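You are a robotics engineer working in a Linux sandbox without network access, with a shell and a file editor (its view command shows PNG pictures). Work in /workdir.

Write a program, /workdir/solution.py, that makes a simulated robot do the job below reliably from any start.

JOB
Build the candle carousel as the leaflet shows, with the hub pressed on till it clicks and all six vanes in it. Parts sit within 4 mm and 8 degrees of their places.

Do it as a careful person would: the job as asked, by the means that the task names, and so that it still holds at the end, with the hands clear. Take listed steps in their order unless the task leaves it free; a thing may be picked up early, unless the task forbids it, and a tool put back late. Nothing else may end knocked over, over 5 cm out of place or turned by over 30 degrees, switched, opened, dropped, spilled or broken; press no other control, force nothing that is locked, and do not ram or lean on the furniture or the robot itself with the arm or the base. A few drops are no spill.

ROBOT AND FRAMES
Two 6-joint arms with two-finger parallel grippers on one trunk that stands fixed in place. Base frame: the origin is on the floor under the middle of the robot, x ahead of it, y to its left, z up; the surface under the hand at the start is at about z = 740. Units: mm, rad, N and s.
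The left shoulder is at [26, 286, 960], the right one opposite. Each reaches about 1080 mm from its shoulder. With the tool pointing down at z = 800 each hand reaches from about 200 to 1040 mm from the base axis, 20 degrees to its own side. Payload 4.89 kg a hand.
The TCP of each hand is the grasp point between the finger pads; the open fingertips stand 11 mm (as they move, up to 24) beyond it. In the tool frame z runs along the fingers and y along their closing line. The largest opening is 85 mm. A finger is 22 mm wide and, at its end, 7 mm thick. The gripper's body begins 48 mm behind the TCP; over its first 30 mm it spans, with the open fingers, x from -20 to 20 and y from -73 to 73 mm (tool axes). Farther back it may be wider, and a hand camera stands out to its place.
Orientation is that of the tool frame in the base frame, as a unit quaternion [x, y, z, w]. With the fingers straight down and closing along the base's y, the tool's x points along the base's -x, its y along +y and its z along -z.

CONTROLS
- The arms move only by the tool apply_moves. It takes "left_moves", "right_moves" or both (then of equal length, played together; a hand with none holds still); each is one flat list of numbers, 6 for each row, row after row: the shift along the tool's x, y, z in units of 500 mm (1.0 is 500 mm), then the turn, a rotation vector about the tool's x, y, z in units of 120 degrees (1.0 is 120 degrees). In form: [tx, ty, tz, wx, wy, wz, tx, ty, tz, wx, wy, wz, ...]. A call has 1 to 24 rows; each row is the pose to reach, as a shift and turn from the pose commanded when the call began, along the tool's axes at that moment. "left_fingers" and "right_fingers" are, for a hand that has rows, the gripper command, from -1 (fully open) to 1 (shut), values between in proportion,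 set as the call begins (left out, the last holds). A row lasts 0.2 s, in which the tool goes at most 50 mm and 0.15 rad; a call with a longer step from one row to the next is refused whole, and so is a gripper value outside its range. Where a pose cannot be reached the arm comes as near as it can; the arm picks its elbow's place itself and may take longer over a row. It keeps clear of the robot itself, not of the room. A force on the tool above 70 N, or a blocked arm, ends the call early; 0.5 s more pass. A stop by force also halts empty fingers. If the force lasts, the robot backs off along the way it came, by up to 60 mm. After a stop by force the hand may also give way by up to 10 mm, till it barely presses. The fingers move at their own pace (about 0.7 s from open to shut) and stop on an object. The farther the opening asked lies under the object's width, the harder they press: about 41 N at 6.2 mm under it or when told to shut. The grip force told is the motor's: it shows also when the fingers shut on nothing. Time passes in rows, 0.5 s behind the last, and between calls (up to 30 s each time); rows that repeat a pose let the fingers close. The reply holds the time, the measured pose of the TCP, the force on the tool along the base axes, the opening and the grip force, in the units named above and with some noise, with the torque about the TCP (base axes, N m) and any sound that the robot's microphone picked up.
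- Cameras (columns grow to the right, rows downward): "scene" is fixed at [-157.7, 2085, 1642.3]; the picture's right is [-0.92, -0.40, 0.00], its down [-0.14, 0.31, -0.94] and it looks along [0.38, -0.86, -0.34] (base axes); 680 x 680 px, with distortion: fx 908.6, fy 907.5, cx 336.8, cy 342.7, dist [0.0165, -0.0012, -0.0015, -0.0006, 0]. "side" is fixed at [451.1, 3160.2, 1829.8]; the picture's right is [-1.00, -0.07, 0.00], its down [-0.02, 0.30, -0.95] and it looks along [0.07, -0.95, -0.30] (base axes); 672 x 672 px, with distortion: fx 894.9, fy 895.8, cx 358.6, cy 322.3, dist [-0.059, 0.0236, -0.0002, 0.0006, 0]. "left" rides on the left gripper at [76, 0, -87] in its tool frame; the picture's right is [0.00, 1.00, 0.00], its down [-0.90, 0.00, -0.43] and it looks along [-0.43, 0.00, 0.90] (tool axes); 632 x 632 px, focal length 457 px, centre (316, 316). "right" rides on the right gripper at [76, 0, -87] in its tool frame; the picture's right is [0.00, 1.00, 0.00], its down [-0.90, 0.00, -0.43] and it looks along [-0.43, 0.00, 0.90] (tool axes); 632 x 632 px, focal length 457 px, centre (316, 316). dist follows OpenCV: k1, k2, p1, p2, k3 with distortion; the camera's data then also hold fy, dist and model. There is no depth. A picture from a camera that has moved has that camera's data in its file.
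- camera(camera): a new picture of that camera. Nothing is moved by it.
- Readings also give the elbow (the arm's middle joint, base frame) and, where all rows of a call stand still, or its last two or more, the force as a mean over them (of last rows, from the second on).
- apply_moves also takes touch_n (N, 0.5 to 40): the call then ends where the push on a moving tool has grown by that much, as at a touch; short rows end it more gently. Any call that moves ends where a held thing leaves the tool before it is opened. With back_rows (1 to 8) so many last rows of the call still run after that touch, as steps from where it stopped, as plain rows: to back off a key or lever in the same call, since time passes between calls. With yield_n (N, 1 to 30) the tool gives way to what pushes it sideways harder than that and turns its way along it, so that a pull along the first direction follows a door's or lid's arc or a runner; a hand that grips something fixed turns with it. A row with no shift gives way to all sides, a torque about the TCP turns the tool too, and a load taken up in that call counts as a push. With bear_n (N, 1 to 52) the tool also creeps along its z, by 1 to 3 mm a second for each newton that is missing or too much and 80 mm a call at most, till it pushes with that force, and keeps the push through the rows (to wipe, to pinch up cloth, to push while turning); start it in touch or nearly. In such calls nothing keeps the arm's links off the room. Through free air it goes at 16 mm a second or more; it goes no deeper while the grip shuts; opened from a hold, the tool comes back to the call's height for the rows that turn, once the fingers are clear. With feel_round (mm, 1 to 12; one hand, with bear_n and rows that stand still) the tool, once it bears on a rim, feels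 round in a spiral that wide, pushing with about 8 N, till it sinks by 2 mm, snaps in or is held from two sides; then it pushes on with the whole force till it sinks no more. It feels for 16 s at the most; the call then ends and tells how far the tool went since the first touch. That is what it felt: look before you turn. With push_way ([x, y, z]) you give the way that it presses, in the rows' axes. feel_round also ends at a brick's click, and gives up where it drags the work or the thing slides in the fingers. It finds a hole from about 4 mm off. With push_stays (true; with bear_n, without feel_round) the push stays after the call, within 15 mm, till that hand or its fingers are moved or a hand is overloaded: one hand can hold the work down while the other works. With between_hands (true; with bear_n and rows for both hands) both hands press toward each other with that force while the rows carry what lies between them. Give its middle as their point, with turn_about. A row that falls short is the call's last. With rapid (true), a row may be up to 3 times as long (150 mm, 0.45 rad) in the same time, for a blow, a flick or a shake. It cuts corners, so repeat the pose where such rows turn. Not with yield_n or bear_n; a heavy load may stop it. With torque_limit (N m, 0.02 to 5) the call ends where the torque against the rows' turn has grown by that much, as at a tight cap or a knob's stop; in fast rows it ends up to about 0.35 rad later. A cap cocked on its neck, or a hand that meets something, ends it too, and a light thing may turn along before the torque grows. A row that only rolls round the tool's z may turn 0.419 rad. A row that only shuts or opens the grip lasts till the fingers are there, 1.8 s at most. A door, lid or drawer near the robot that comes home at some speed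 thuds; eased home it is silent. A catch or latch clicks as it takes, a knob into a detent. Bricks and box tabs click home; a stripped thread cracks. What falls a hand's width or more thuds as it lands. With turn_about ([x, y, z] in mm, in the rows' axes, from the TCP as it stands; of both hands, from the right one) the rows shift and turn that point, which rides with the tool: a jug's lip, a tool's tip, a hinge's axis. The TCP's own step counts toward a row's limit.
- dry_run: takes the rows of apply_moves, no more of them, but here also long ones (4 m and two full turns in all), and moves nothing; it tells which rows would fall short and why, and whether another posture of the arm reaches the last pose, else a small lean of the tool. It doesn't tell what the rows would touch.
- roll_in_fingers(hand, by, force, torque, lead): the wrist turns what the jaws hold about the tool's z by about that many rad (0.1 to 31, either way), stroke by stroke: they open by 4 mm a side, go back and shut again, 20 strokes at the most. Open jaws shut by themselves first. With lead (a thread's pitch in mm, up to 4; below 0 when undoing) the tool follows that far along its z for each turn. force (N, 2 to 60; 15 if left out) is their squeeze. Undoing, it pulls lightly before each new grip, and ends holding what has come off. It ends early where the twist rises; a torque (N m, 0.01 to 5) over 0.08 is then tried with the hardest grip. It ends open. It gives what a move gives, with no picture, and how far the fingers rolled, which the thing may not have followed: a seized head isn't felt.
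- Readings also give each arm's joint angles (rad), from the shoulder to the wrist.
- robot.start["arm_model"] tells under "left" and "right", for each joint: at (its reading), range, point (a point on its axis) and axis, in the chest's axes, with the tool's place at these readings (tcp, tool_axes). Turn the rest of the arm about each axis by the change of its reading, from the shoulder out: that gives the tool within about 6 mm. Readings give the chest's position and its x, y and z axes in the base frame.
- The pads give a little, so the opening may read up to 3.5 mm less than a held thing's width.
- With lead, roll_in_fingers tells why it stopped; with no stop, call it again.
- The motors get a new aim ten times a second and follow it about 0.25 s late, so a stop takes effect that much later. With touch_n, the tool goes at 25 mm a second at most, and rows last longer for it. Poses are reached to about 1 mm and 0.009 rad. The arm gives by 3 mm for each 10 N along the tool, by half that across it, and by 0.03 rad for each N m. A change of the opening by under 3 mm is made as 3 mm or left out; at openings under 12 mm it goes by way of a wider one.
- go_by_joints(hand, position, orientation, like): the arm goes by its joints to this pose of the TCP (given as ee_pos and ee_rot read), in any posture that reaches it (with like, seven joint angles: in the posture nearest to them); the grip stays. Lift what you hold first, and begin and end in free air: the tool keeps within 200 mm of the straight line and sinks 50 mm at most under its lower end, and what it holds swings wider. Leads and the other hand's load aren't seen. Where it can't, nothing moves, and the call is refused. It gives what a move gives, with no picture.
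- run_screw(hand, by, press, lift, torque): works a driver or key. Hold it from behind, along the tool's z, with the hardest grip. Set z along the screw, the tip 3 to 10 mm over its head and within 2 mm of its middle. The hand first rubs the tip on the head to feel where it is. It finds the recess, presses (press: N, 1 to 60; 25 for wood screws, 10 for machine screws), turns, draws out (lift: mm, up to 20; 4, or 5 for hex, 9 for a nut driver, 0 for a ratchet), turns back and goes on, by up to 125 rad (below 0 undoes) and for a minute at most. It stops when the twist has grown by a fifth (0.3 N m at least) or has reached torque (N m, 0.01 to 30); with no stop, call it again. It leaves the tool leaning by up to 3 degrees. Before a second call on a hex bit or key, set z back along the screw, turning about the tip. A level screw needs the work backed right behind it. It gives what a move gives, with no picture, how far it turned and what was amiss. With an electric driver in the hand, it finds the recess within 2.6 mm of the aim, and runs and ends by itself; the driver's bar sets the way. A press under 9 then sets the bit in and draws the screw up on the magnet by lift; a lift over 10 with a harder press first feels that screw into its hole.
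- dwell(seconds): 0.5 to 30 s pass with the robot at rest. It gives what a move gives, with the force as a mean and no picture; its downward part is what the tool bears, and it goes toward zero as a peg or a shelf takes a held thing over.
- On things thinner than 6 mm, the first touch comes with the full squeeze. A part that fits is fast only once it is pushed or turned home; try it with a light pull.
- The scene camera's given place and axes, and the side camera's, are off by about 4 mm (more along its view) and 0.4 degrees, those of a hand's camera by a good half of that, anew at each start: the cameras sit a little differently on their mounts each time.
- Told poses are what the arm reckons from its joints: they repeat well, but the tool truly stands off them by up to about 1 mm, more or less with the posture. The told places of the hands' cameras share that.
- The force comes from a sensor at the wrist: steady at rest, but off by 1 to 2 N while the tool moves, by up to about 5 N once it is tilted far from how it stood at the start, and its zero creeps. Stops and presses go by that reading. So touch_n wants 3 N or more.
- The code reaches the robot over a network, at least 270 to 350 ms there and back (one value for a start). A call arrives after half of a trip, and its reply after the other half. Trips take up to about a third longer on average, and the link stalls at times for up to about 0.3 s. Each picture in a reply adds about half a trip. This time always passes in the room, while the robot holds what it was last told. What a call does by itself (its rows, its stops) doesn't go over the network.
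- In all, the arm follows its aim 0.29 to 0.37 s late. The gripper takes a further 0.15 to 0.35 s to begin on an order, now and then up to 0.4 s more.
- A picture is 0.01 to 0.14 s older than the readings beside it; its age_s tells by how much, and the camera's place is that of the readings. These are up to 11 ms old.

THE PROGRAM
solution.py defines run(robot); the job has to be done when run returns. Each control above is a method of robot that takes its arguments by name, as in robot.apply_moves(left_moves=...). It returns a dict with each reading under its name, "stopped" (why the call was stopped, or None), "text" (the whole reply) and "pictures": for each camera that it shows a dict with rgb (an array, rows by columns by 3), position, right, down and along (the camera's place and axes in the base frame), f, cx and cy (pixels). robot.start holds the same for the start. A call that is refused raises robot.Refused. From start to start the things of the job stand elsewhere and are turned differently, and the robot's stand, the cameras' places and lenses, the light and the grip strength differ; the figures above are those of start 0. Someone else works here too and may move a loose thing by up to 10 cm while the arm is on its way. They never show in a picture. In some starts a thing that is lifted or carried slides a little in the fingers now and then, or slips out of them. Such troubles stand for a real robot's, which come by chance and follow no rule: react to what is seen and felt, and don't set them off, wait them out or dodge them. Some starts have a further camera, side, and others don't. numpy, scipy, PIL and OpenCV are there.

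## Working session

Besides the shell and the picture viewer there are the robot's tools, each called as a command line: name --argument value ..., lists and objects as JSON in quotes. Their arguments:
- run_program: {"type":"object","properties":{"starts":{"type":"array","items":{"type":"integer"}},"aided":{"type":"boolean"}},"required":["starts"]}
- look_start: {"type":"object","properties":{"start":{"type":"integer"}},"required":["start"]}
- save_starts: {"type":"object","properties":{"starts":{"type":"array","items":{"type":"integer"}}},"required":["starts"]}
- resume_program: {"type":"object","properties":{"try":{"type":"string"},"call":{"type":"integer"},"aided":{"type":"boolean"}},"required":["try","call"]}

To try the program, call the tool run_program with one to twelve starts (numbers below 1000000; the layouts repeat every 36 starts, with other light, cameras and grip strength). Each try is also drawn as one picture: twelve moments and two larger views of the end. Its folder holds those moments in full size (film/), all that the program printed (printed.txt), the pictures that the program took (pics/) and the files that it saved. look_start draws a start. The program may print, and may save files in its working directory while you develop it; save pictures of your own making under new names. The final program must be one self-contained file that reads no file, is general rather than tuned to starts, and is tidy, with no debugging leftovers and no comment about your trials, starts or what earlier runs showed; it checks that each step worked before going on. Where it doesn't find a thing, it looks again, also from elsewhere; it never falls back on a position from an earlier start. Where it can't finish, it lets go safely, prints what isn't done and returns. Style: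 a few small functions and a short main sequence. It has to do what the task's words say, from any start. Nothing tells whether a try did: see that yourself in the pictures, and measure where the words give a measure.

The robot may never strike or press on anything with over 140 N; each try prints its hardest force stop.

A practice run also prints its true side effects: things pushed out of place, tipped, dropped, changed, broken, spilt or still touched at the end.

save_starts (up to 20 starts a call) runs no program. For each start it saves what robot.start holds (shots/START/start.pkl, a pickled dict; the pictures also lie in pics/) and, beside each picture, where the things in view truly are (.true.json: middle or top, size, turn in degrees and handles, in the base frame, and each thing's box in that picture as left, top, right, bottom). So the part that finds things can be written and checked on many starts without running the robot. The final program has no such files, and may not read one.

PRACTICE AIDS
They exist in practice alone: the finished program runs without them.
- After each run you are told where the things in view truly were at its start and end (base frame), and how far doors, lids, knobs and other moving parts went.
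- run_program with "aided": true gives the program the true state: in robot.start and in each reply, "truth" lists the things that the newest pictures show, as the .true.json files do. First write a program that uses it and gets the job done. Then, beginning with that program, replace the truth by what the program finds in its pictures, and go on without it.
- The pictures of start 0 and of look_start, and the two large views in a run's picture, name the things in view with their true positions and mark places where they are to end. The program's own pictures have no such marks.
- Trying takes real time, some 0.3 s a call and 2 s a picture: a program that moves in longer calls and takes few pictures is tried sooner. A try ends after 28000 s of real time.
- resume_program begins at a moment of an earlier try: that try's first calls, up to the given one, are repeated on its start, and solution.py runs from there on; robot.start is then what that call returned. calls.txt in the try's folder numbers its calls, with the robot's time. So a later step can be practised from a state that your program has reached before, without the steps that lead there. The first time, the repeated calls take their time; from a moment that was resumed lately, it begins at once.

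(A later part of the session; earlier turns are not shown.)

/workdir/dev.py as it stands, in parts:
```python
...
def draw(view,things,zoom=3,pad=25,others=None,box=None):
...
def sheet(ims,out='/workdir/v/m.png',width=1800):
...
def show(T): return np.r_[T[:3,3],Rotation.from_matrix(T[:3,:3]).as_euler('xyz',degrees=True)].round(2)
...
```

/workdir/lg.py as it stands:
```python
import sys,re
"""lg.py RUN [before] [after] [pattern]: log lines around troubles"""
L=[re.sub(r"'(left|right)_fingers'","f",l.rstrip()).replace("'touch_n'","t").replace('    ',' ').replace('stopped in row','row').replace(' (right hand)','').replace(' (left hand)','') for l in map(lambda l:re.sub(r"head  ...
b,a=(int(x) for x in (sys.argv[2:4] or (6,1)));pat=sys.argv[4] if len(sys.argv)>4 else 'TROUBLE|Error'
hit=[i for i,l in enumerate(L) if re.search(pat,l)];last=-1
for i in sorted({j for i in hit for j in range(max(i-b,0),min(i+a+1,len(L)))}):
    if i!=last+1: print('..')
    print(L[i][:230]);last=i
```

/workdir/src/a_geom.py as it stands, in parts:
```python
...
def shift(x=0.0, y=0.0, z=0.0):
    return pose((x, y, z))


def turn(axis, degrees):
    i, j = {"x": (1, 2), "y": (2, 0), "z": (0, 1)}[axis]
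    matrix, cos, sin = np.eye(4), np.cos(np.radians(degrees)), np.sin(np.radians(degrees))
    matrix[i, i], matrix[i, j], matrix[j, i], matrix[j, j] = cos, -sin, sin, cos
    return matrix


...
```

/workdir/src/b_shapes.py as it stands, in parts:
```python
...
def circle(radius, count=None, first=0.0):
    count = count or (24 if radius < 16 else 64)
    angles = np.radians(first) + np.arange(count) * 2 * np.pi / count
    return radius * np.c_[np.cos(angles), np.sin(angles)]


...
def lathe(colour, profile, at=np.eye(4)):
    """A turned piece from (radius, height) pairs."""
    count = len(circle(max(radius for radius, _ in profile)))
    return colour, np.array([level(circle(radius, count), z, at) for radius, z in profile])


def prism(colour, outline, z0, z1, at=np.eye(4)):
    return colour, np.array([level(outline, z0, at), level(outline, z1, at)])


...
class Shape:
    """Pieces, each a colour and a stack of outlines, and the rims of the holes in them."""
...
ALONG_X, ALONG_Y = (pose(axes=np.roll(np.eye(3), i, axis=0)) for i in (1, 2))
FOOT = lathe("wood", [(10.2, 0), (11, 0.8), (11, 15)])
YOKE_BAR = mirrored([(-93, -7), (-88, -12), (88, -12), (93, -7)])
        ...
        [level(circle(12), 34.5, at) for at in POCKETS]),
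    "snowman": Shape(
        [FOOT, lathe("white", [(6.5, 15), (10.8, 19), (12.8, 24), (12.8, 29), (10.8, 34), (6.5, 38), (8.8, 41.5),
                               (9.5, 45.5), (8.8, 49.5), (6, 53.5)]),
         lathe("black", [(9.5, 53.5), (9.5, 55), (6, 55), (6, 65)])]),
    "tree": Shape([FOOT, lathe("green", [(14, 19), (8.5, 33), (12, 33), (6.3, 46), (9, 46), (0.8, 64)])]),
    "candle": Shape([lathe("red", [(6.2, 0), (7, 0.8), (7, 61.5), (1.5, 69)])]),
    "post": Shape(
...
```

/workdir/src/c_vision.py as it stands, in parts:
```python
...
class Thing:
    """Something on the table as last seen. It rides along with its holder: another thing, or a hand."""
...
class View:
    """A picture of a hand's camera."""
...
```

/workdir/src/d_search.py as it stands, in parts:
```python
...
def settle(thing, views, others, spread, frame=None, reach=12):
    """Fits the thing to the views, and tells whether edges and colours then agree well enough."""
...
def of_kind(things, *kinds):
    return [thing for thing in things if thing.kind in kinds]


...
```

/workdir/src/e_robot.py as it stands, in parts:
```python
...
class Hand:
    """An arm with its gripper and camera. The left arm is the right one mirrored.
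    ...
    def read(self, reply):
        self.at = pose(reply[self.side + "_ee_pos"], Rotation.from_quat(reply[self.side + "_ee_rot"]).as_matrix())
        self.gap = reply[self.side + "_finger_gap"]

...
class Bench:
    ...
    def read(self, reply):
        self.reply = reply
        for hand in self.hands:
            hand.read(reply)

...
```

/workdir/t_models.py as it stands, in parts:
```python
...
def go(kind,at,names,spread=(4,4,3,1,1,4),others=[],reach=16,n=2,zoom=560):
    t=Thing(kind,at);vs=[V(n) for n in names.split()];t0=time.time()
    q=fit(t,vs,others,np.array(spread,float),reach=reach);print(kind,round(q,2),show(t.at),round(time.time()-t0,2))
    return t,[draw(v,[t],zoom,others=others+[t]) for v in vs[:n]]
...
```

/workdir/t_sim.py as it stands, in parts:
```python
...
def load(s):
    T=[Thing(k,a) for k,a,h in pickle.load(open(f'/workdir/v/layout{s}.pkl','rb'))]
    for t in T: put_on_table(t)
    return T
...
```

View /workdir/v/m.png

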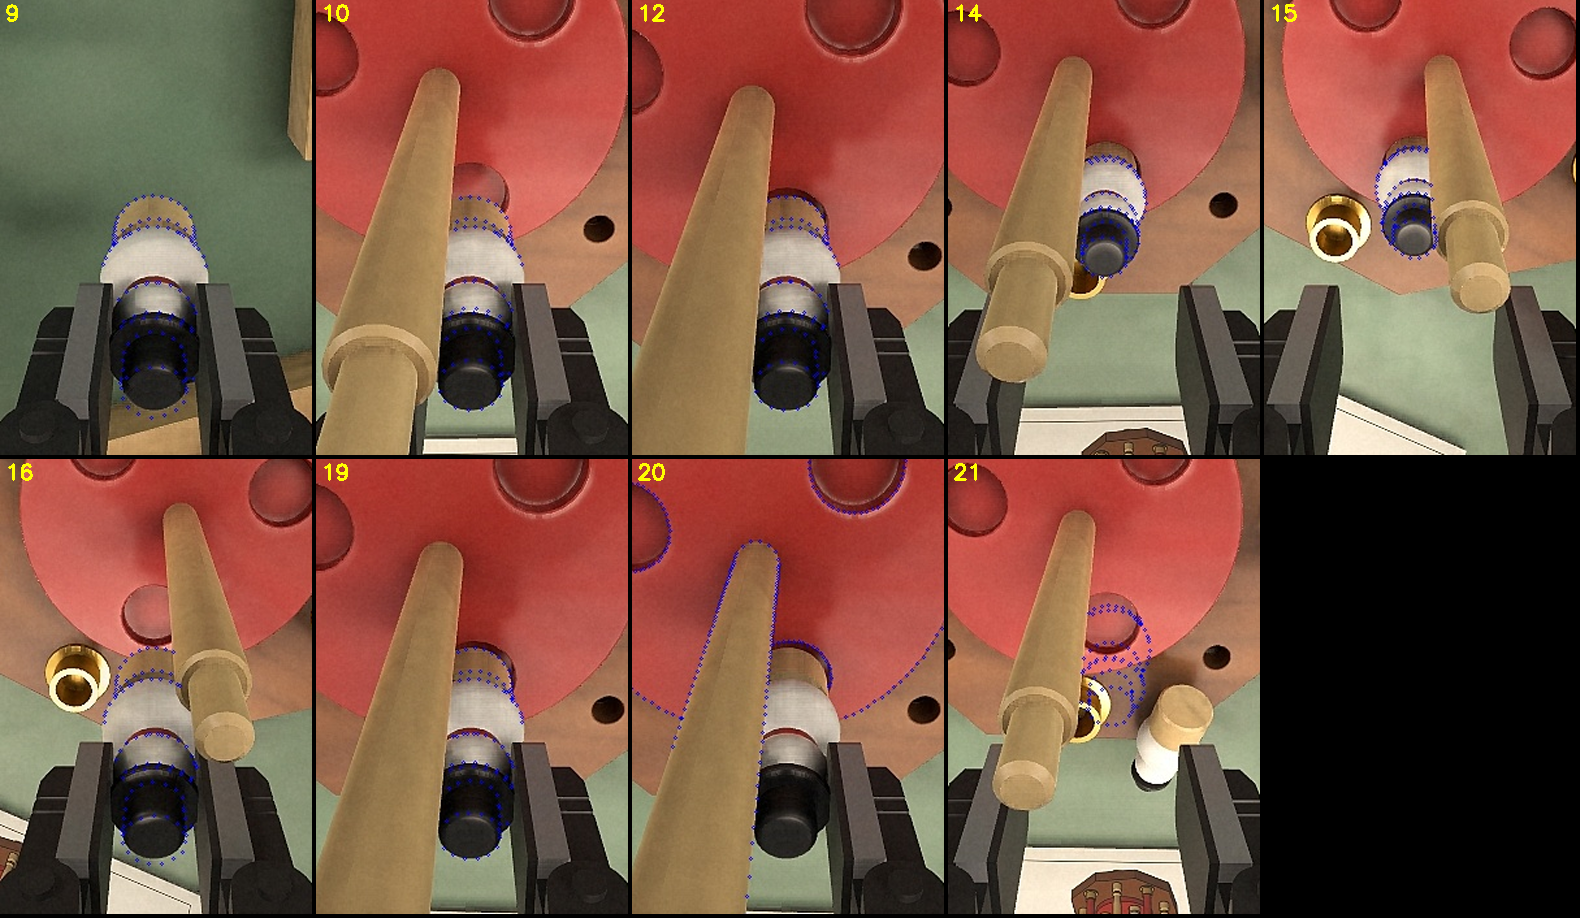

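```bash
cd /workdir && cat > st.py <<'E'
"""st.py RUN...: per part: in-hand fit changes, landing, final fit"""
import sys,re,numpy as np
V=lambda s:np.array(list(map(float,s.split())))
for r in sys.argv[1:]:
    L=open(f'/workdir/runs/{r}/log.txt').read().split('== install')[1:];print(r)
    for blk in L:
        m=re.findall(r'plan (\w+) .*?s (\w)\w+ w(\d+) \(\S+ \S+ \S+ \S+ (\S+)',blk)
        if not m: continue
        kind=m[-1][0];blk=blk.split('TROUBLE')[0]
        F=re.findall(rf'fit#(\d+) {kind} (\S+) \w* d \((.*?)\) at \((.*?)\)',blk)
        if len(F)<3: print(' ',kind,'-');continue
        D=np.array([V(f[2]) for f in F[1:-1]])
        print(f"  {kind[:4]} {m[-1][1]} p{m[-1][3]:>3} n{len(F)} #{F[0][0]} m{min(float(f[1]) for f in F[1:-1]):.2f} 1st",D[0][[0,2,4]],'rest',D[1:].sum(0)[[0,2,4]].round(1),'end',F[-1][1],V(F[-1][2])[:3],V(F[-1][3])[2],'press'*blk.count('bear_n'))
E
python3 st.py 013_start1 013_start2 013_start4
```

```text
013_start1
  turn r p  0 n5 #1 m0.82 1st [-0.4  0.6  0.3] rest [-0.5  0.4  0.1] end 0.80 [-0.3  0.5 -0.3] 754.4 
  snow r p  0 n5 #8 m0.45 1st [-0.1 -0.8  0.4] rest [-0.2  1.9  0.4] end 0.44 [ 0.2  0.7 -0.2] 783.4 
  tree r p 30 n5 #15 m0.57 1st [-0.3 -0.6  1.2] rest [0.  0.1 0.2] end 0.64 [-0.2  1.2  0.5] 784.3 
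  tree r p 30 n5 #22 m0.52 1st [-0.7 -0.8  1.6] rest [ 0.2 -0.4 -0.2] end 0.67 [1.1 0.3 0.4] 784.2 
  cand r p 30 n5 #29 m0.87 1st [-0.6 -0.2  0.5] rest [-0.4  0.4  0.8] end 0.87 [-0.3  0.5 -0.3] 770.3 
  cand r p 15 n5 #36 m0.79 1st [-0.2 -0.3  1. ] rest [-0.4  0.5  0.6] end 0.88 [0.1 0.3 0. ] 769.3 
  cand r p 15 n5 #43 m0.83 1st [-0.5 -0.1  0.5] rest [ 0.5 -0.5 -0.2] end 0.84 [-0.6  0.5  0.1] 770.7 
  cand r p  0 n5 #50 m0.79 1st [-0.3 -0.2  0.8] rest [ 1.  -1.2 -0.5] end 0.80 [-0.8  0.5  0.2] 770.9 
  post r p 15 n5 #57 m0.65 1st [-0.5  0.3 -0. ] rest [0.4 2.6 0.1] end 0.64 [-0.5  0.6  0.1] 753.3 
  post r p  0 n5 #64 m0.57 1st [-0.7  1.3 -0.2] rest [ 0.1 -0.2  0.1] end 0.62 [-0.6  0.3  0.1] 753.4 
  post r p  0 n5 #71 m0.66 1st [-0.6  1.2  0.5] rest [ 0.1 -0.2  0. ] end 0.71 [-0.   0.5  0.3] 753.6 
  post r p  0 n5 #78 m0.66 1st [-0.8  0.9  0.1] rest [ 0.2 -0.2  0. ] end 0.65 [-0.6  0.3  0.3] 753.5 
  yoke l p  0 n17 #85 m0.46 1st [ 0.1  0.5 -0.3] rest [  2.6  -2.  -21.6] end 0.49 [-0.1  0.1  0.1] 952.8 
013_start2
  turn r p  0 n5 #1 m0.75 1st [-0.1 -0.1 -0. ] rest [-0.3  1.4 -0.4] end 0.84 [-0.9  0.4 -0. ] 755.5 
  snow r p  0 n5 #8 m0.33 1st [-0.1 -1.4  0.1] rest [ 0.4 -0.7 -0.2] end 0.47 [-1.4 -1.   0.1] 785.0 press
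  tree -
  tree r p 30 n5 #16 m0.57 1st [-0.6 -1.7  1.3] rest [0.1 0.  0.1] end 0.64 [-0.7  1.9  0.5] 785.0 
  tree r p 30 n8 #23 m0.52 1st [-0.4 -0.5  1.1] rest [-0.2  0.1  1.1] end 0.55 [1.  0.9 0.9] 784.5 
  cand r p  0 n5 #35 m0.77 1st [-0.4 -0.6  0.1] rest [ 0.  -0.1  0. ] end 0.82 [-0.7  0.2 -0.1] 770.2 
  cand r p 15 n5 #42 m0.81 1st [-0.9 -0.4  1.1] rest [ 0.2 -0.3  0.3] end 0.87 [-0.5  0.7  0.2] 770.8 
  cand r p 15 n5 #49 m0.79 1st [-1.  -0.5  0.7] rest [-0.3  0.4  0.7] end 0.82 [-0.9  0.4  0. ] 770.5 
  cand r p  0 n5 #56 m0.70 1st [-0.4 -0.3  0.2] rest [ 1.2 -1.3 -0.5] end 0.82 [-1.  -0.1  0.1] 772.3 press
  post r p 15 n5 #63 m0.61 1st [-1.1  0.5 -0.2] rest [0.2 2.7 0.2] end 0.65 [-0.7 -0.3  0.3] 754.2 
  post r p  0 n5 #70 m0.57 1st [-0.8  1.2  0.2] rest [0.  0.1 0.1] end 0.63 [-0.7  0.1  0.4] 754.2 
  post r p  0 n5 #77 m0.63 1st [-1.4  1.3  0.1] rest [ 0.1 -0.2  0.1] end 0.63 [-0.2  0.5  0.5] 754.5 
  post r p 15 n8 #84 m0.65 1st [-0.6  0.7  0.4] rest [ 0.6 -0.8  0.2] end 0.73 [-1.   0.3  0.5] 755.1 
  yoke l p  0 n15 #96 m0.48 1st [ 0.4  0.9 -0.2] rest [  4.2  -2.1 -34.7] end 0.58 [ 0.5 -0.1 -0.5] 952.9 
  yoke l p  0 n7 #130 m0.47 1st [ 0.3  0.  -0.4] rest [  2.5  -0.5 -23.6] end 0.54 [ 0.8  0.1 -0.3] 954.9 
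013_start4
  turn l p  0 n5 #1 m0.76 1st [ 0.   0.  -0.1] rest [ 0.1  0.4 -0.2] end 0.80 [-0.3  0.5  0.2] 755.0 
  snow l p  0 n5 #8 m0.43 1st [-0.2 -0.7  0.1] rest [0.  0.8 0.2] end 0.46 [ 0.4  0.9 -0. ] 784.3 
  tree r p 30 n5 #15 m0.62 1st [-0.  -0.5  0.8] rest [0.  0.1 0.2] end 0.67 [-0.6  1.1  0.6] 785.3 
  tree -
  tree r p 60 n5 #24 m0.37 1st [ 1.6  4.5 -0.3] rest [ 0.1 -0.2  0. ] end 0.50 [0.7 1.1 0.6] 785.7 
  cand r p 30 n5 #31 m0.82 1st [-0.1 -0.2  1.5] rest [0.  0.9 0.3] end 0.90 [-0.4  0.8 -0.2] 771.0 
  cand r p 30 n5 #38 m0.82 1st [-0.5 -0.3  0.8] rest [-0.1  0.2  0.7] end 0.90 [-0.3  0.4 -0.3] 771.2 
  cand r p 15 n5 #45 m0.84 1st [-0.3  0.1  0.9] rest [0.  0.1 0.3] end 0.80 [-0.6  0.1 -0. ] 771.2 
  cand l p  0 n5 #52 m0.76 1st [-0.2 -0.1  0.7] rest [ 1.1 -1.3 -0.5] end 0.77 [-0.5  0.8  0.2] 771.1 
  post r p 30 n5 #59 m0.67 1st [-0.6  0.5  0.4] rest [-0.1  0.1  0.1] end 0.66 [0.4 0.4 0. ] 754.4 
  post r p 15 n5 #66 m0.61 1st [-0.4  0.9  0. ] rest [-0.1  0.  -0.2] end 0.59 [-0.2  0.7 -0.1] 753.7 
  post r p 15 n5 #73 m0.65 1st [-0.9  1.2  0.5] rest [-0.2  0.3  0.1] end 0.74 [-0.5  0.2  0.3] 754.8 
  post r p  0 n5 #80 m0.58 1st [-1.   0.8 -0. ] rest [0. 0. 0.] end 0.64 [-1.  -0.1  0.3] 754.6 
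  yoke l p  0 n7 #87 m0.56 1st [ 0.2 -0.1 -0.4] rest [0. 0. 0.] end 0.63 [-0.7  0.6  0.6] 882.8 
  hub l p  0 n4 #100 m0.83 1st [-0.5  0.5  0.3] rest [0.  0.  0.1] end 0.31 [1.7 1.7 0.5] 905.9 press
```

```bash
cd /workdir && python3 lg.py 013_start2 0 22 "fit#(23|84) " | grep -v "base\|turntable\|f: " | cut -c1-130; python3 lg.py 013_start4 1 7 "fit#24 " | cut -c1-150
```

```text
..
[94 193s]   fit#23 tree 0.67  d (1.6 -0.0 0.4 -0.0 1.3 0.4) at (681.4 -366.6 739.7 -0.0 1.3 1.0)
[95 197s] mv r 3 {t: 5} (674.3 -367.1 788.0) F(-1.6 0.2 -0.3) gap 39.2
[97 200s] mv r 4  (674.0 -366.8 848.1) F(-1.4 0.5 -0.7) gap 25.3
[98 200s]   fit#24 tree 0.54  d (-0.4 -0.5 -0.5 -0.1 1.1 0.1) at (680.4 -367.1 800.6 -0.1 2.5 0.5)
[99 207s] mv r 21  (705.8 18.7 864.2) F(-0.9 0.8 0.3) gap 25.3
[100 207s]   fit#25 tree 0.54  d (0.0 0.0 0.0 0.1 0.0 0.0) at (713.3 23.7 817.3 -0.1 -0.2 30.6)
[101 209s] mv r 1 {t: 8} (707.1 16.5 839.8) F(-1.2 0.2 0.1) gap 25.3
[102 209s]   fit#27 tree 0.52  d (0.3 -0.0 -0.6 -0.0 -0.3 0.1) at (714.0 21.5 793.0 0.4 -0.5 32.5)
[103 212s] mv r 1 {t: 8} (707.9 17.0 839.7) F(-1.3 0.7 -0.3) gap 25.3
[104 214s] mv r 6 {t: 8} (707.7 17.2 835.8) F(-0.8 0.1 -0.5) gap 25.3 STOP row 6: touch
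[105 215s] mv r 3  (707.4 17.2 861.5) F(-0.9 0.7 0.1) gap 25.3
[106 215s]   fit#29 tree 0.52  d (-0.4 0.0 0.6 0.1 1.2 0.0) at (714.2 21.3 814.7 -0.2 1.2 31.9)
[107 220s] mv r 13  (706.6 18.4 862.6) F(-1.4 0.4 -0.7) gap 25.3
[108 220s]   fit#30 tree 0.56  d (-0.1 0.0 0.1 0.0 0.1 0.0) at (715.3 21.6 815.3 0.7 -0.1 17.7)
[109 222s] mv r 1 {t: 8} (706.6 18.9 840.7) F(-1.3 -0.1 -0.2) gap 25.3
[110 222s]   fit#32 tree 0.59  d (0.0 -0.0 0.0 0.0 0.1 0.1) at (715.6 21.2 794.0 -0.4 -0.1 16.6)
[111 224s] mv r 1 {t: 8} (705.8 18.2 840.0) F(-0.6 0.6 -0.3) gap 25.3
[112 226s] mv r 6 {t: 8} (705.6 19.5 830.4) F(-2.6 0.0 5.2) gap 25.3
..
[223 432s]   fit#84 post 0.55  d (0.1 -0.4 0.0 -0.3 0.3 1.6) at (902.0 -157.3 748.4 0.0 0.1 -7.5)
[224 436s] mv r 3 {t: 5} (900.3 -158.5 880.5) F(-0.7 -0.1 0.3) gap 30.8
[226 439s] mv r 4  (900.2 -158.5 940.3) F(-0.8 0.1 -0.3) gap 17.2
[227 439s]   fit#85 post 0.65  d (-0.6 -0.5 0.7 -0.4 0.4 0.0) at (902.4 -157.5 807.7 0.3 0.5 -7.4)
[228 444s] mv r 15  (691.4 -34.7 926.3) F(-0.6 0.5 0.2) gap 17.2
[229 444s]   fit#86 post 0.66  d (0.6 0.0 -0.8 0.0 -0.2 0.0) at (694.4 -33.8 794.3 0.1 -0.2 0.5)
[230 446s] mv r 1 {t: 8} (691.7 -35.7 904.0) F(-0.5 0.1 -0.1) gap 17.2
[231 446s]   fit#88 post 0.70  d (0.0 -0.0 0.0 -0.0 0.0 0.0) at (693.7 -35.3 772.2 -0.2 0.3 0.4)
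[232 448s] mv r 1 {t: 8} (691.6 -35.6 903.2) F(-0.9 0.3 -0.3) gap 17.2
[233 450s] mv r 9 {t: 8} (691.9 -34.1 898.5) F(-0.4 -0.1 -0.4) gap 17.2 STOP row 5: touch
[234 452s] mv r 3  (691.6 -34.3 925.3) F(-0.5 0.1 -0.7) gap 17.2
[235 452s]   fit#90 post 0.65  d (-0.0 -0.0 0.0 0.2 0.3 -0.1) at (694.0 -34.3 793.7 -0.2 0.1 0.5)
[236 455s] mv r 6  (692.2 -35.0 925.4) F(-0.9 0.1 -0.2) gap 17.2
[237 455s]   fit#91 post 0.68  d (0.0 0.0 -0.0 -0.0 -0.0 -0.0) at (694.8 -35.0 793.7 -0.2 0.0 0.5)
[238 457s] mv r 1 {t: 8} (691.8 -35.3 903.9) F(-0.3 0.1 0.1) gap 17.2
[239 457s]   fit#93 post 0.68  d (-0.0 0.0 0.0 0.0 0.1 -0.0) at (693.9 -34.3 772.2 0.1 0.3 0.5)
[240 459s] mv r 1 {t: 8} (691.4 -34.6 902.9) F(-0.4 0.1 -0.2) gap 17.2
[241 462s] mv r 9 {t: 8} (691.3 -35.1 886.4) F(-1.2 -1.0 5.7) gap 17.2
..
[97 200s] mv r 1 {f: 0.11} (681.8 -383.4 827.0) F(-0.2 -0.3 -0.4) gap 38.1
[98 200s]   fit#24 tree 0.59  d (0.5 -0.2 -0.2 -0.2 -0.2 -0.1) at (643.9 -359.0 758.1 169.8 78.3 137.6)
[99 204s] mv r 3 {t: 5} (683.5 -384.7 766.4) F(-0.8 -0.2 -0.4) gap 38.1
[100 205s] mv r 1 {f: 1.0} (684.1 -385.3 767.8) F(-0.3 -0.6 2.7) gap 21.6
[101 207s] mv r 3  (683.9 -384.1 826.4) F(0.2 -0.2 -0.9) gap 20.7
[102 207s]   fit#25 tree 0.65  d (1.6 0.3 4.5 0.1 -0.3 -0.2) at (641.6 -356.7 815.5 168.1 78.5 135.8)
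[103 214s] mv r 24  (716.3 113.5 1096.6) F(0.7 0.7 -0.2) gap 20.7
[104 216s] mv r 8  (716.7 113.5 860.7) F(0.8 1.0 0.4) gap 20.7
[105 216s]   fit#26 tree 0.43  d (0.0 0.0 -0.1 0.0 0.2 -0.1) at (734.2 123.8 814.5 -0.1 0.3 29.1)
```

```bash
cd /workdir && cat t_models.py | head -40; ls runs/005_start0/*.pkl | xargs -n1 basename | tr '\n' ' '; ls runs/013_start3/pics | sed -n 40,60p | tr '\n' ' '; cat runs/013_start3/pics/050_right.json
```

```text
from dev import *
CAL=np.load('cal005.npy');H={'right':FakeHand(twist(np.r_[CAL[6:9],CAL[9:12]/1000])),'left':FakeHand(twist(np.r_[CAL[12:15],CAL[15:18]/1000]))}
def V(n):
    r=pickle.load(open(f'runs/005_start0/{n}.pkl','rb'));s=list(r['pictures'])[0];return View(r['pictures'][s],H[s])
def go(kind,at,names,spread=(4,4,3,1,1,4),others=[],reach=16,n=2,zoom=560):
    t=Thing(kind,at);vs=[V(n) for n in names.split()];t0=time.time()
    q=fit(t,vs,others,np.array(spread,float),reach=reach);print(kind,round(q,2),show(t.at),round(time.time()-t0,2))
    return t,[draw(v,[t],zoom,others=others+[t]) for v in vs[:n]]
if __name__=='__main__':
  print({k:(len(s.edges),len(s.skin),len(s.solids)) for k,s in SHAPES.items()})
  ims=[]
  b,i=go('base',shift(753,7,740)@turn('z',-106),'baseR6 baseR1 baseR2 baseR4',n=1);ims+=i
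  t,i=go('hub',shift(818,522,740)@turn('z',24),'hub2 hub1 hub3',n=1);ims+=i
  t,i=go('vane',shift(527,515,751)@turn('z',-104)@turn('x',-81)@shift(-48,0,-2.5),'vane0 vane2 vane1 vane3',(4,4,3,5,5,5));ims+=i
  t,i=go('turntable',shift(553,-218,820)@turn('z',-154)@turn('y',25)@shift(z=-87),'turn1 turn3 turn0 turn2',(4,4,3,5,5,5));ims+=i
  t,i=go('rack',shift(836,-249,740)@turn('z',-27),'rack1 rack2 rack3',n=1);ims+=i
  t,i=go('tray',shift(590,291,740),'vrack0 vrack1 vrack2 vrack3',n=1);ims+=i
  t,i=go('block',shift(636,-198,740)@turn('z',12),'turn0 turn1 turn2',n=1);ims+=i
  sheet(ims)
baseL1.pkl baseL2.pkl baseL3.pkl baseL4.pkl baseL5.pkl baseL6.pkl baseL7.pkl baseR1.pkl baseR2.pkl baseR3.pkl baseR4.pkl baseR5.pkl baseR6.pkl hand0.pkl hand20.pkl hand40.pkl hand60.pkl hand85.pkl handside0.pkl handside85.pkl hub0.pkl hub1.pkl hub2.pkl hub3.pkl rack1.pkl rack2.pkl rack3.pkl self0.pkl self20.pkl self40.pkl self60.pkl self85.pkl snow0.pkl snow1.pkl tree0.pkl tree1.pkl turn0.pkl turn1.pkl turn2.pkl turn3.pkl vane0.pkl vane1.pkl vane2.pkl vane3.pkl vrack0.pkl vrack1.pkl vrack2.pkl vrack3.pkl yoke0.pkl yoke1.pkl yoke2.pkl 037_left.png 043_left.json 043_left.png 048_right.json 048_right.png 053_right.json 053_right.png 056_right.json 056_right.png 058_right.json 058_right.png 065_right.json 065_right.png 069_left.json 069_left.png 071_right.json 071_right.png 073_left.json 073_left.png 074_right.json 074_right.png cat: runs/013_start3/pics/050_right.json: No such file or directory
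```

```bash
cd /workdir && cat > t_fig.py <<'E'
from t_models import *
ims=[]
t,i=go('snowman',shift(882,-416,740),'snow0 snow1',(3,3,.1,.1,.1,.1),zoom=800);ims+=i
t,i=go('tree',shift(737,-420,740),'tree0 tree1',(3,3,.1,.1,.1,.1),zoom=800)
if norm(t.at[:2,3]-(737,-420))>2.5 or i[0].shape[0]<20: t,i=go('tree',shift(582,-64,740),'tree0 tree1',(3,3,.1,.1,.1,.1),zoom=800)
ims+=i
sheet(ims,width=2200)
E
python3 t_fig.py
```

```text
snowman 0.57 [ 882.01 -414.7   740.2    -0.01    0.02   -0.  ] 0.04
tree 0.67 [ 737.39 -419.27  740.12   -0.02    0.05   -0.  ] 0.03
```

View /workdir/v/m.png

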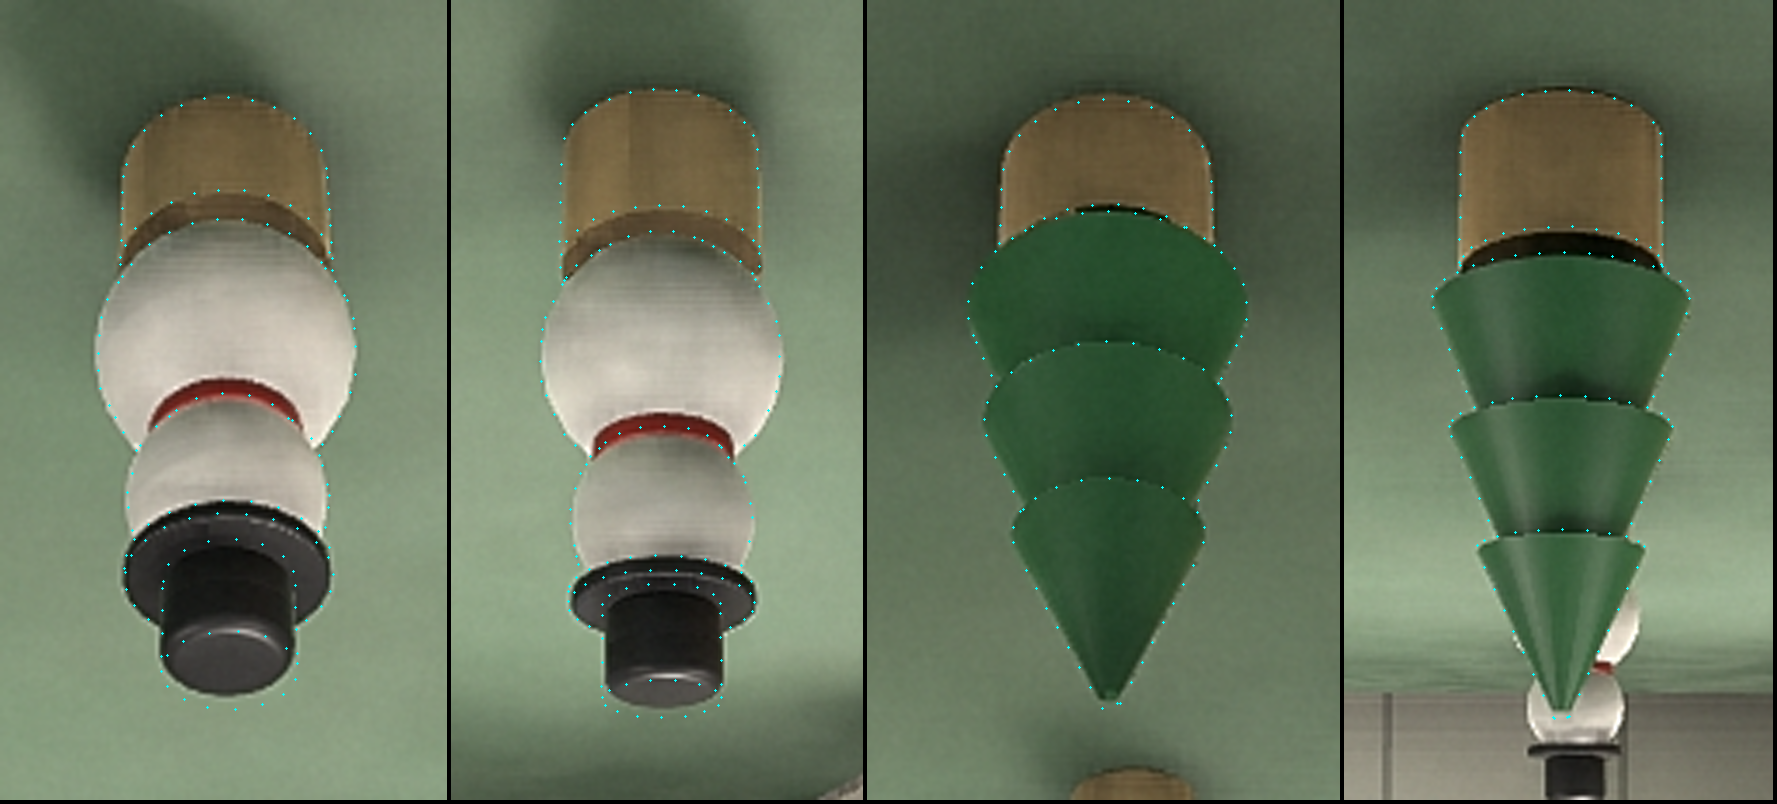

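```bash
cd /workdir && python3 - <<'E'
p='src/b_shapes.py';s=open(p).read()
old=s[s.index('    "snowman": Shape('):s.index('    "candle": Shape(')]
new='''    "snowman": Shape(
        [FOOT, ball("white", 12.9, 26.6), ball("white", 9.5, 45.6), lathe("red", [(7.6, 37.2), (7.6, 39)]),
         lathe("black", [(9.5, 53.6), (9.5, 55.4), (5.9, 55.4), (5.9, 63.3), (5.2, 64)])], spacing=2.0),
    "tree": Shape([FOOT, lathe("green", [(14, 19), (8.5, 33), (12, 33), (6.3, 46), (9, 46), (0.9, 63)])], spacing=2.0),
'''
s=s.replace(old,new).replace("(11, 0.8), (11, 15)]","(11, 0.8), (11, 15.5)]")
s=s.replace('''def prism(''','''def ball(colour, radius, z):
    return lathe(colour, circle(radius, 16, -56.25)[:6] + (0, z))


def prism(''')
open(p,'w').write(s)
E
python3 t_fig.py; ls runs/013_start4/pics | tail -32 | tr '\n' ' '; cat runs/013_start4/pics/$(ls runs/013_start4/pics | grep json | tail -14 | head -1); ls runs/013_start4/state*
```

```text
snowman 0.69 [ 881.78 -414.7   740.25    0.01    0.03   -0.  ] 0.05
tree 0.73 [ 737.27 -419.27  740.17   -0.02    0.07   -0.  ] 0.03
299_left.json 299_left.png 303_left.json 303_left.png 305_left.json 305_left.png 312_left.json 312_left.png 315_left.json 315_left.png 316_right.json 316_right.png 318_left.json 318_left.png 319_right.json 319_right.png 321_left.json 321_left.png 322_right.json 322_right.png 324_left.json 324_left.png 325_right.json 325_right.png 327_left.json 327_left.png 328_right.json 328_right.png 331_left.json 331_left.png 332_right.json 332_right.png {"position": [693.2, 123.6, 1112.8], "right": [0.1249, 0.9922, 0.0006], "down": [0.8938, -0.1128, 0.4341], "along": [0.4308, -0.0536, -0.9008], "f": 457.4, "cx": 316.0, "cy": 316.0, "age_s": 0.05}runs/013_start4/state112.pkl
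runs/013_start4/state127.pkl
runs/013_start4/state142.pkl
runs/013_start4/state157.pkl
runs/013_start4/state175.pkl
runs/013_start4/state19.pkl
runs/013_start4/state191.pkl
runs/013_start4/state206.pkl
runs/013_start4/state221.pkl
runs/013_start4/state236.pkl
runs/013_start4/state257.pkl
runs/013_start4/state290.pkl
runs/013_start4/state35.pkl
runs/013_start4/state50.pkl
runs/013_start4/state67.pkl
runs/013_start4/state94.pkl
```

View /workdir/v/m.png

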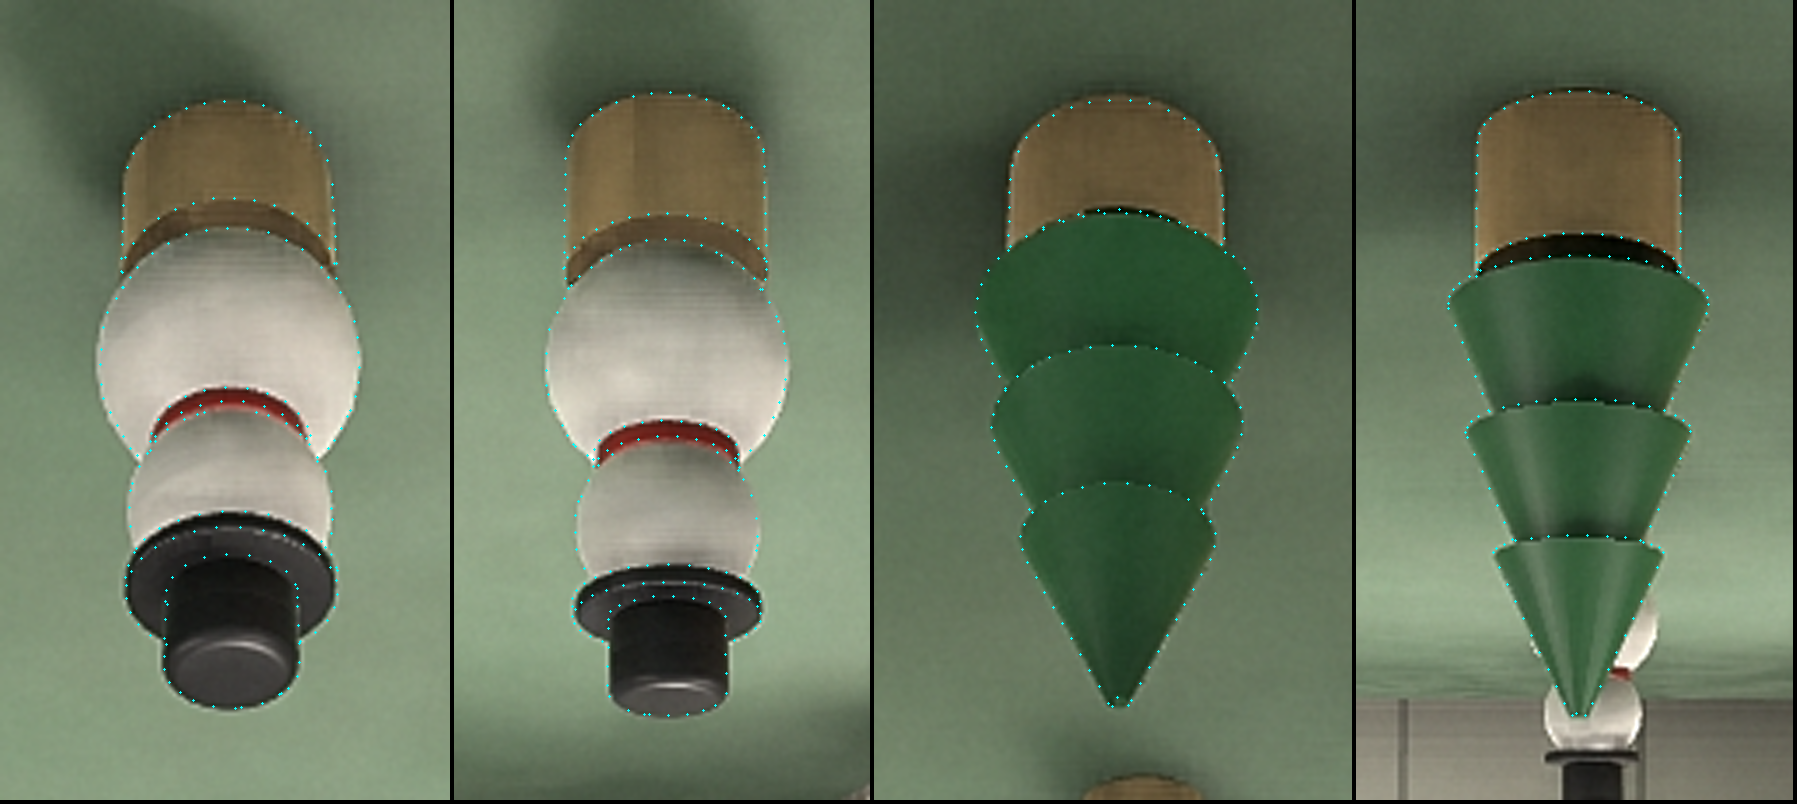

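```bash
cd /workdir && cat >> dev.py <<'E'
def load_state(f):
    d=pickle.load(open(f,'rb'));T=[Thing(k,l) for k,l,h,done in d['things']];H=[Hand(n) for n in SIDES]
    for t,(k,l,h,done) in zip(T,d['things']): t.holder=None if h is None else T[h] if isinstance(h,int) else H[SIDES.index(h)];t.done=done
    for h,m in zip(H,d['mounts']): h.mount_error=m
    return T,H
def load_pic(f,H,gap=85):
    p=json.load(open(f+'.json'));p['rgb']=cv2.imread(f+'.png')[:,:,::-1].copy();h=H['right' in f.split('/')[-1]];h.gap=gap
    v=View(p,h);h.at=v.told@inv(MOUNT);return v
E
cat > t_hub.py <<'E'
from dev import *
T,H=load_state('runs/013_start4/state257.pkl');v=load_pic('runs/013_start4/pics/312_left',H,71)
hub,=of_kind(T,'hub');O=[t for t in T if t is not hub]
for z in (910,913,916):
  for yaw in (-25,-15):
    hub.at=shift(770,114,z)@turn('z',yaw)
    for i in range(2): settle(hub,[v],O,(2,2,3,1,1,8))
    print(z,round(hub.match,2),show(hub.at))
y,=of_kind(T,'yoke');settle(y,[v],[t for t in T if t is not y],(2,2,2,1,1,2));print(y.match,show(y.at))
V=[load_pic(f[:-4],H) for f in sorted(glob.glob('runs/013_start4/pics/3[123]*.png'))[1:]]
for i in range(2): settle(hub,V,O,(2,2,3,1,1,8))
print(hub.match,show(hub.at))
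sheet([draw(v,[hub],4,others=T)])
E
python3 t_hub.py
```

```text
910 0.82 [769.83 114.3  914.32  -0.08   0.12 -27.05]
910 0.53 [769.83 114.33 914.33   0.08   0.14 -14.37]
913 0.82 [769.83 114.3  914.32  -0.08   0.12 -27.05]
913 0.53 [769.83 114.33 914.34   0.07   0.13 -14.62]
916 0.82 [769.83 114.3  914.32  -0.09   0.12 -27.05]
916 0.53 [769.83 114.32 914.34   0.05   0.13 -14.55]
0.7143204903472575 [769.82 115.09 882.76  -0.42  -0.16 -46.05]
0.7968250790240309 [769.55 114.55 914.56   0.34   0.01 -26.95]
```

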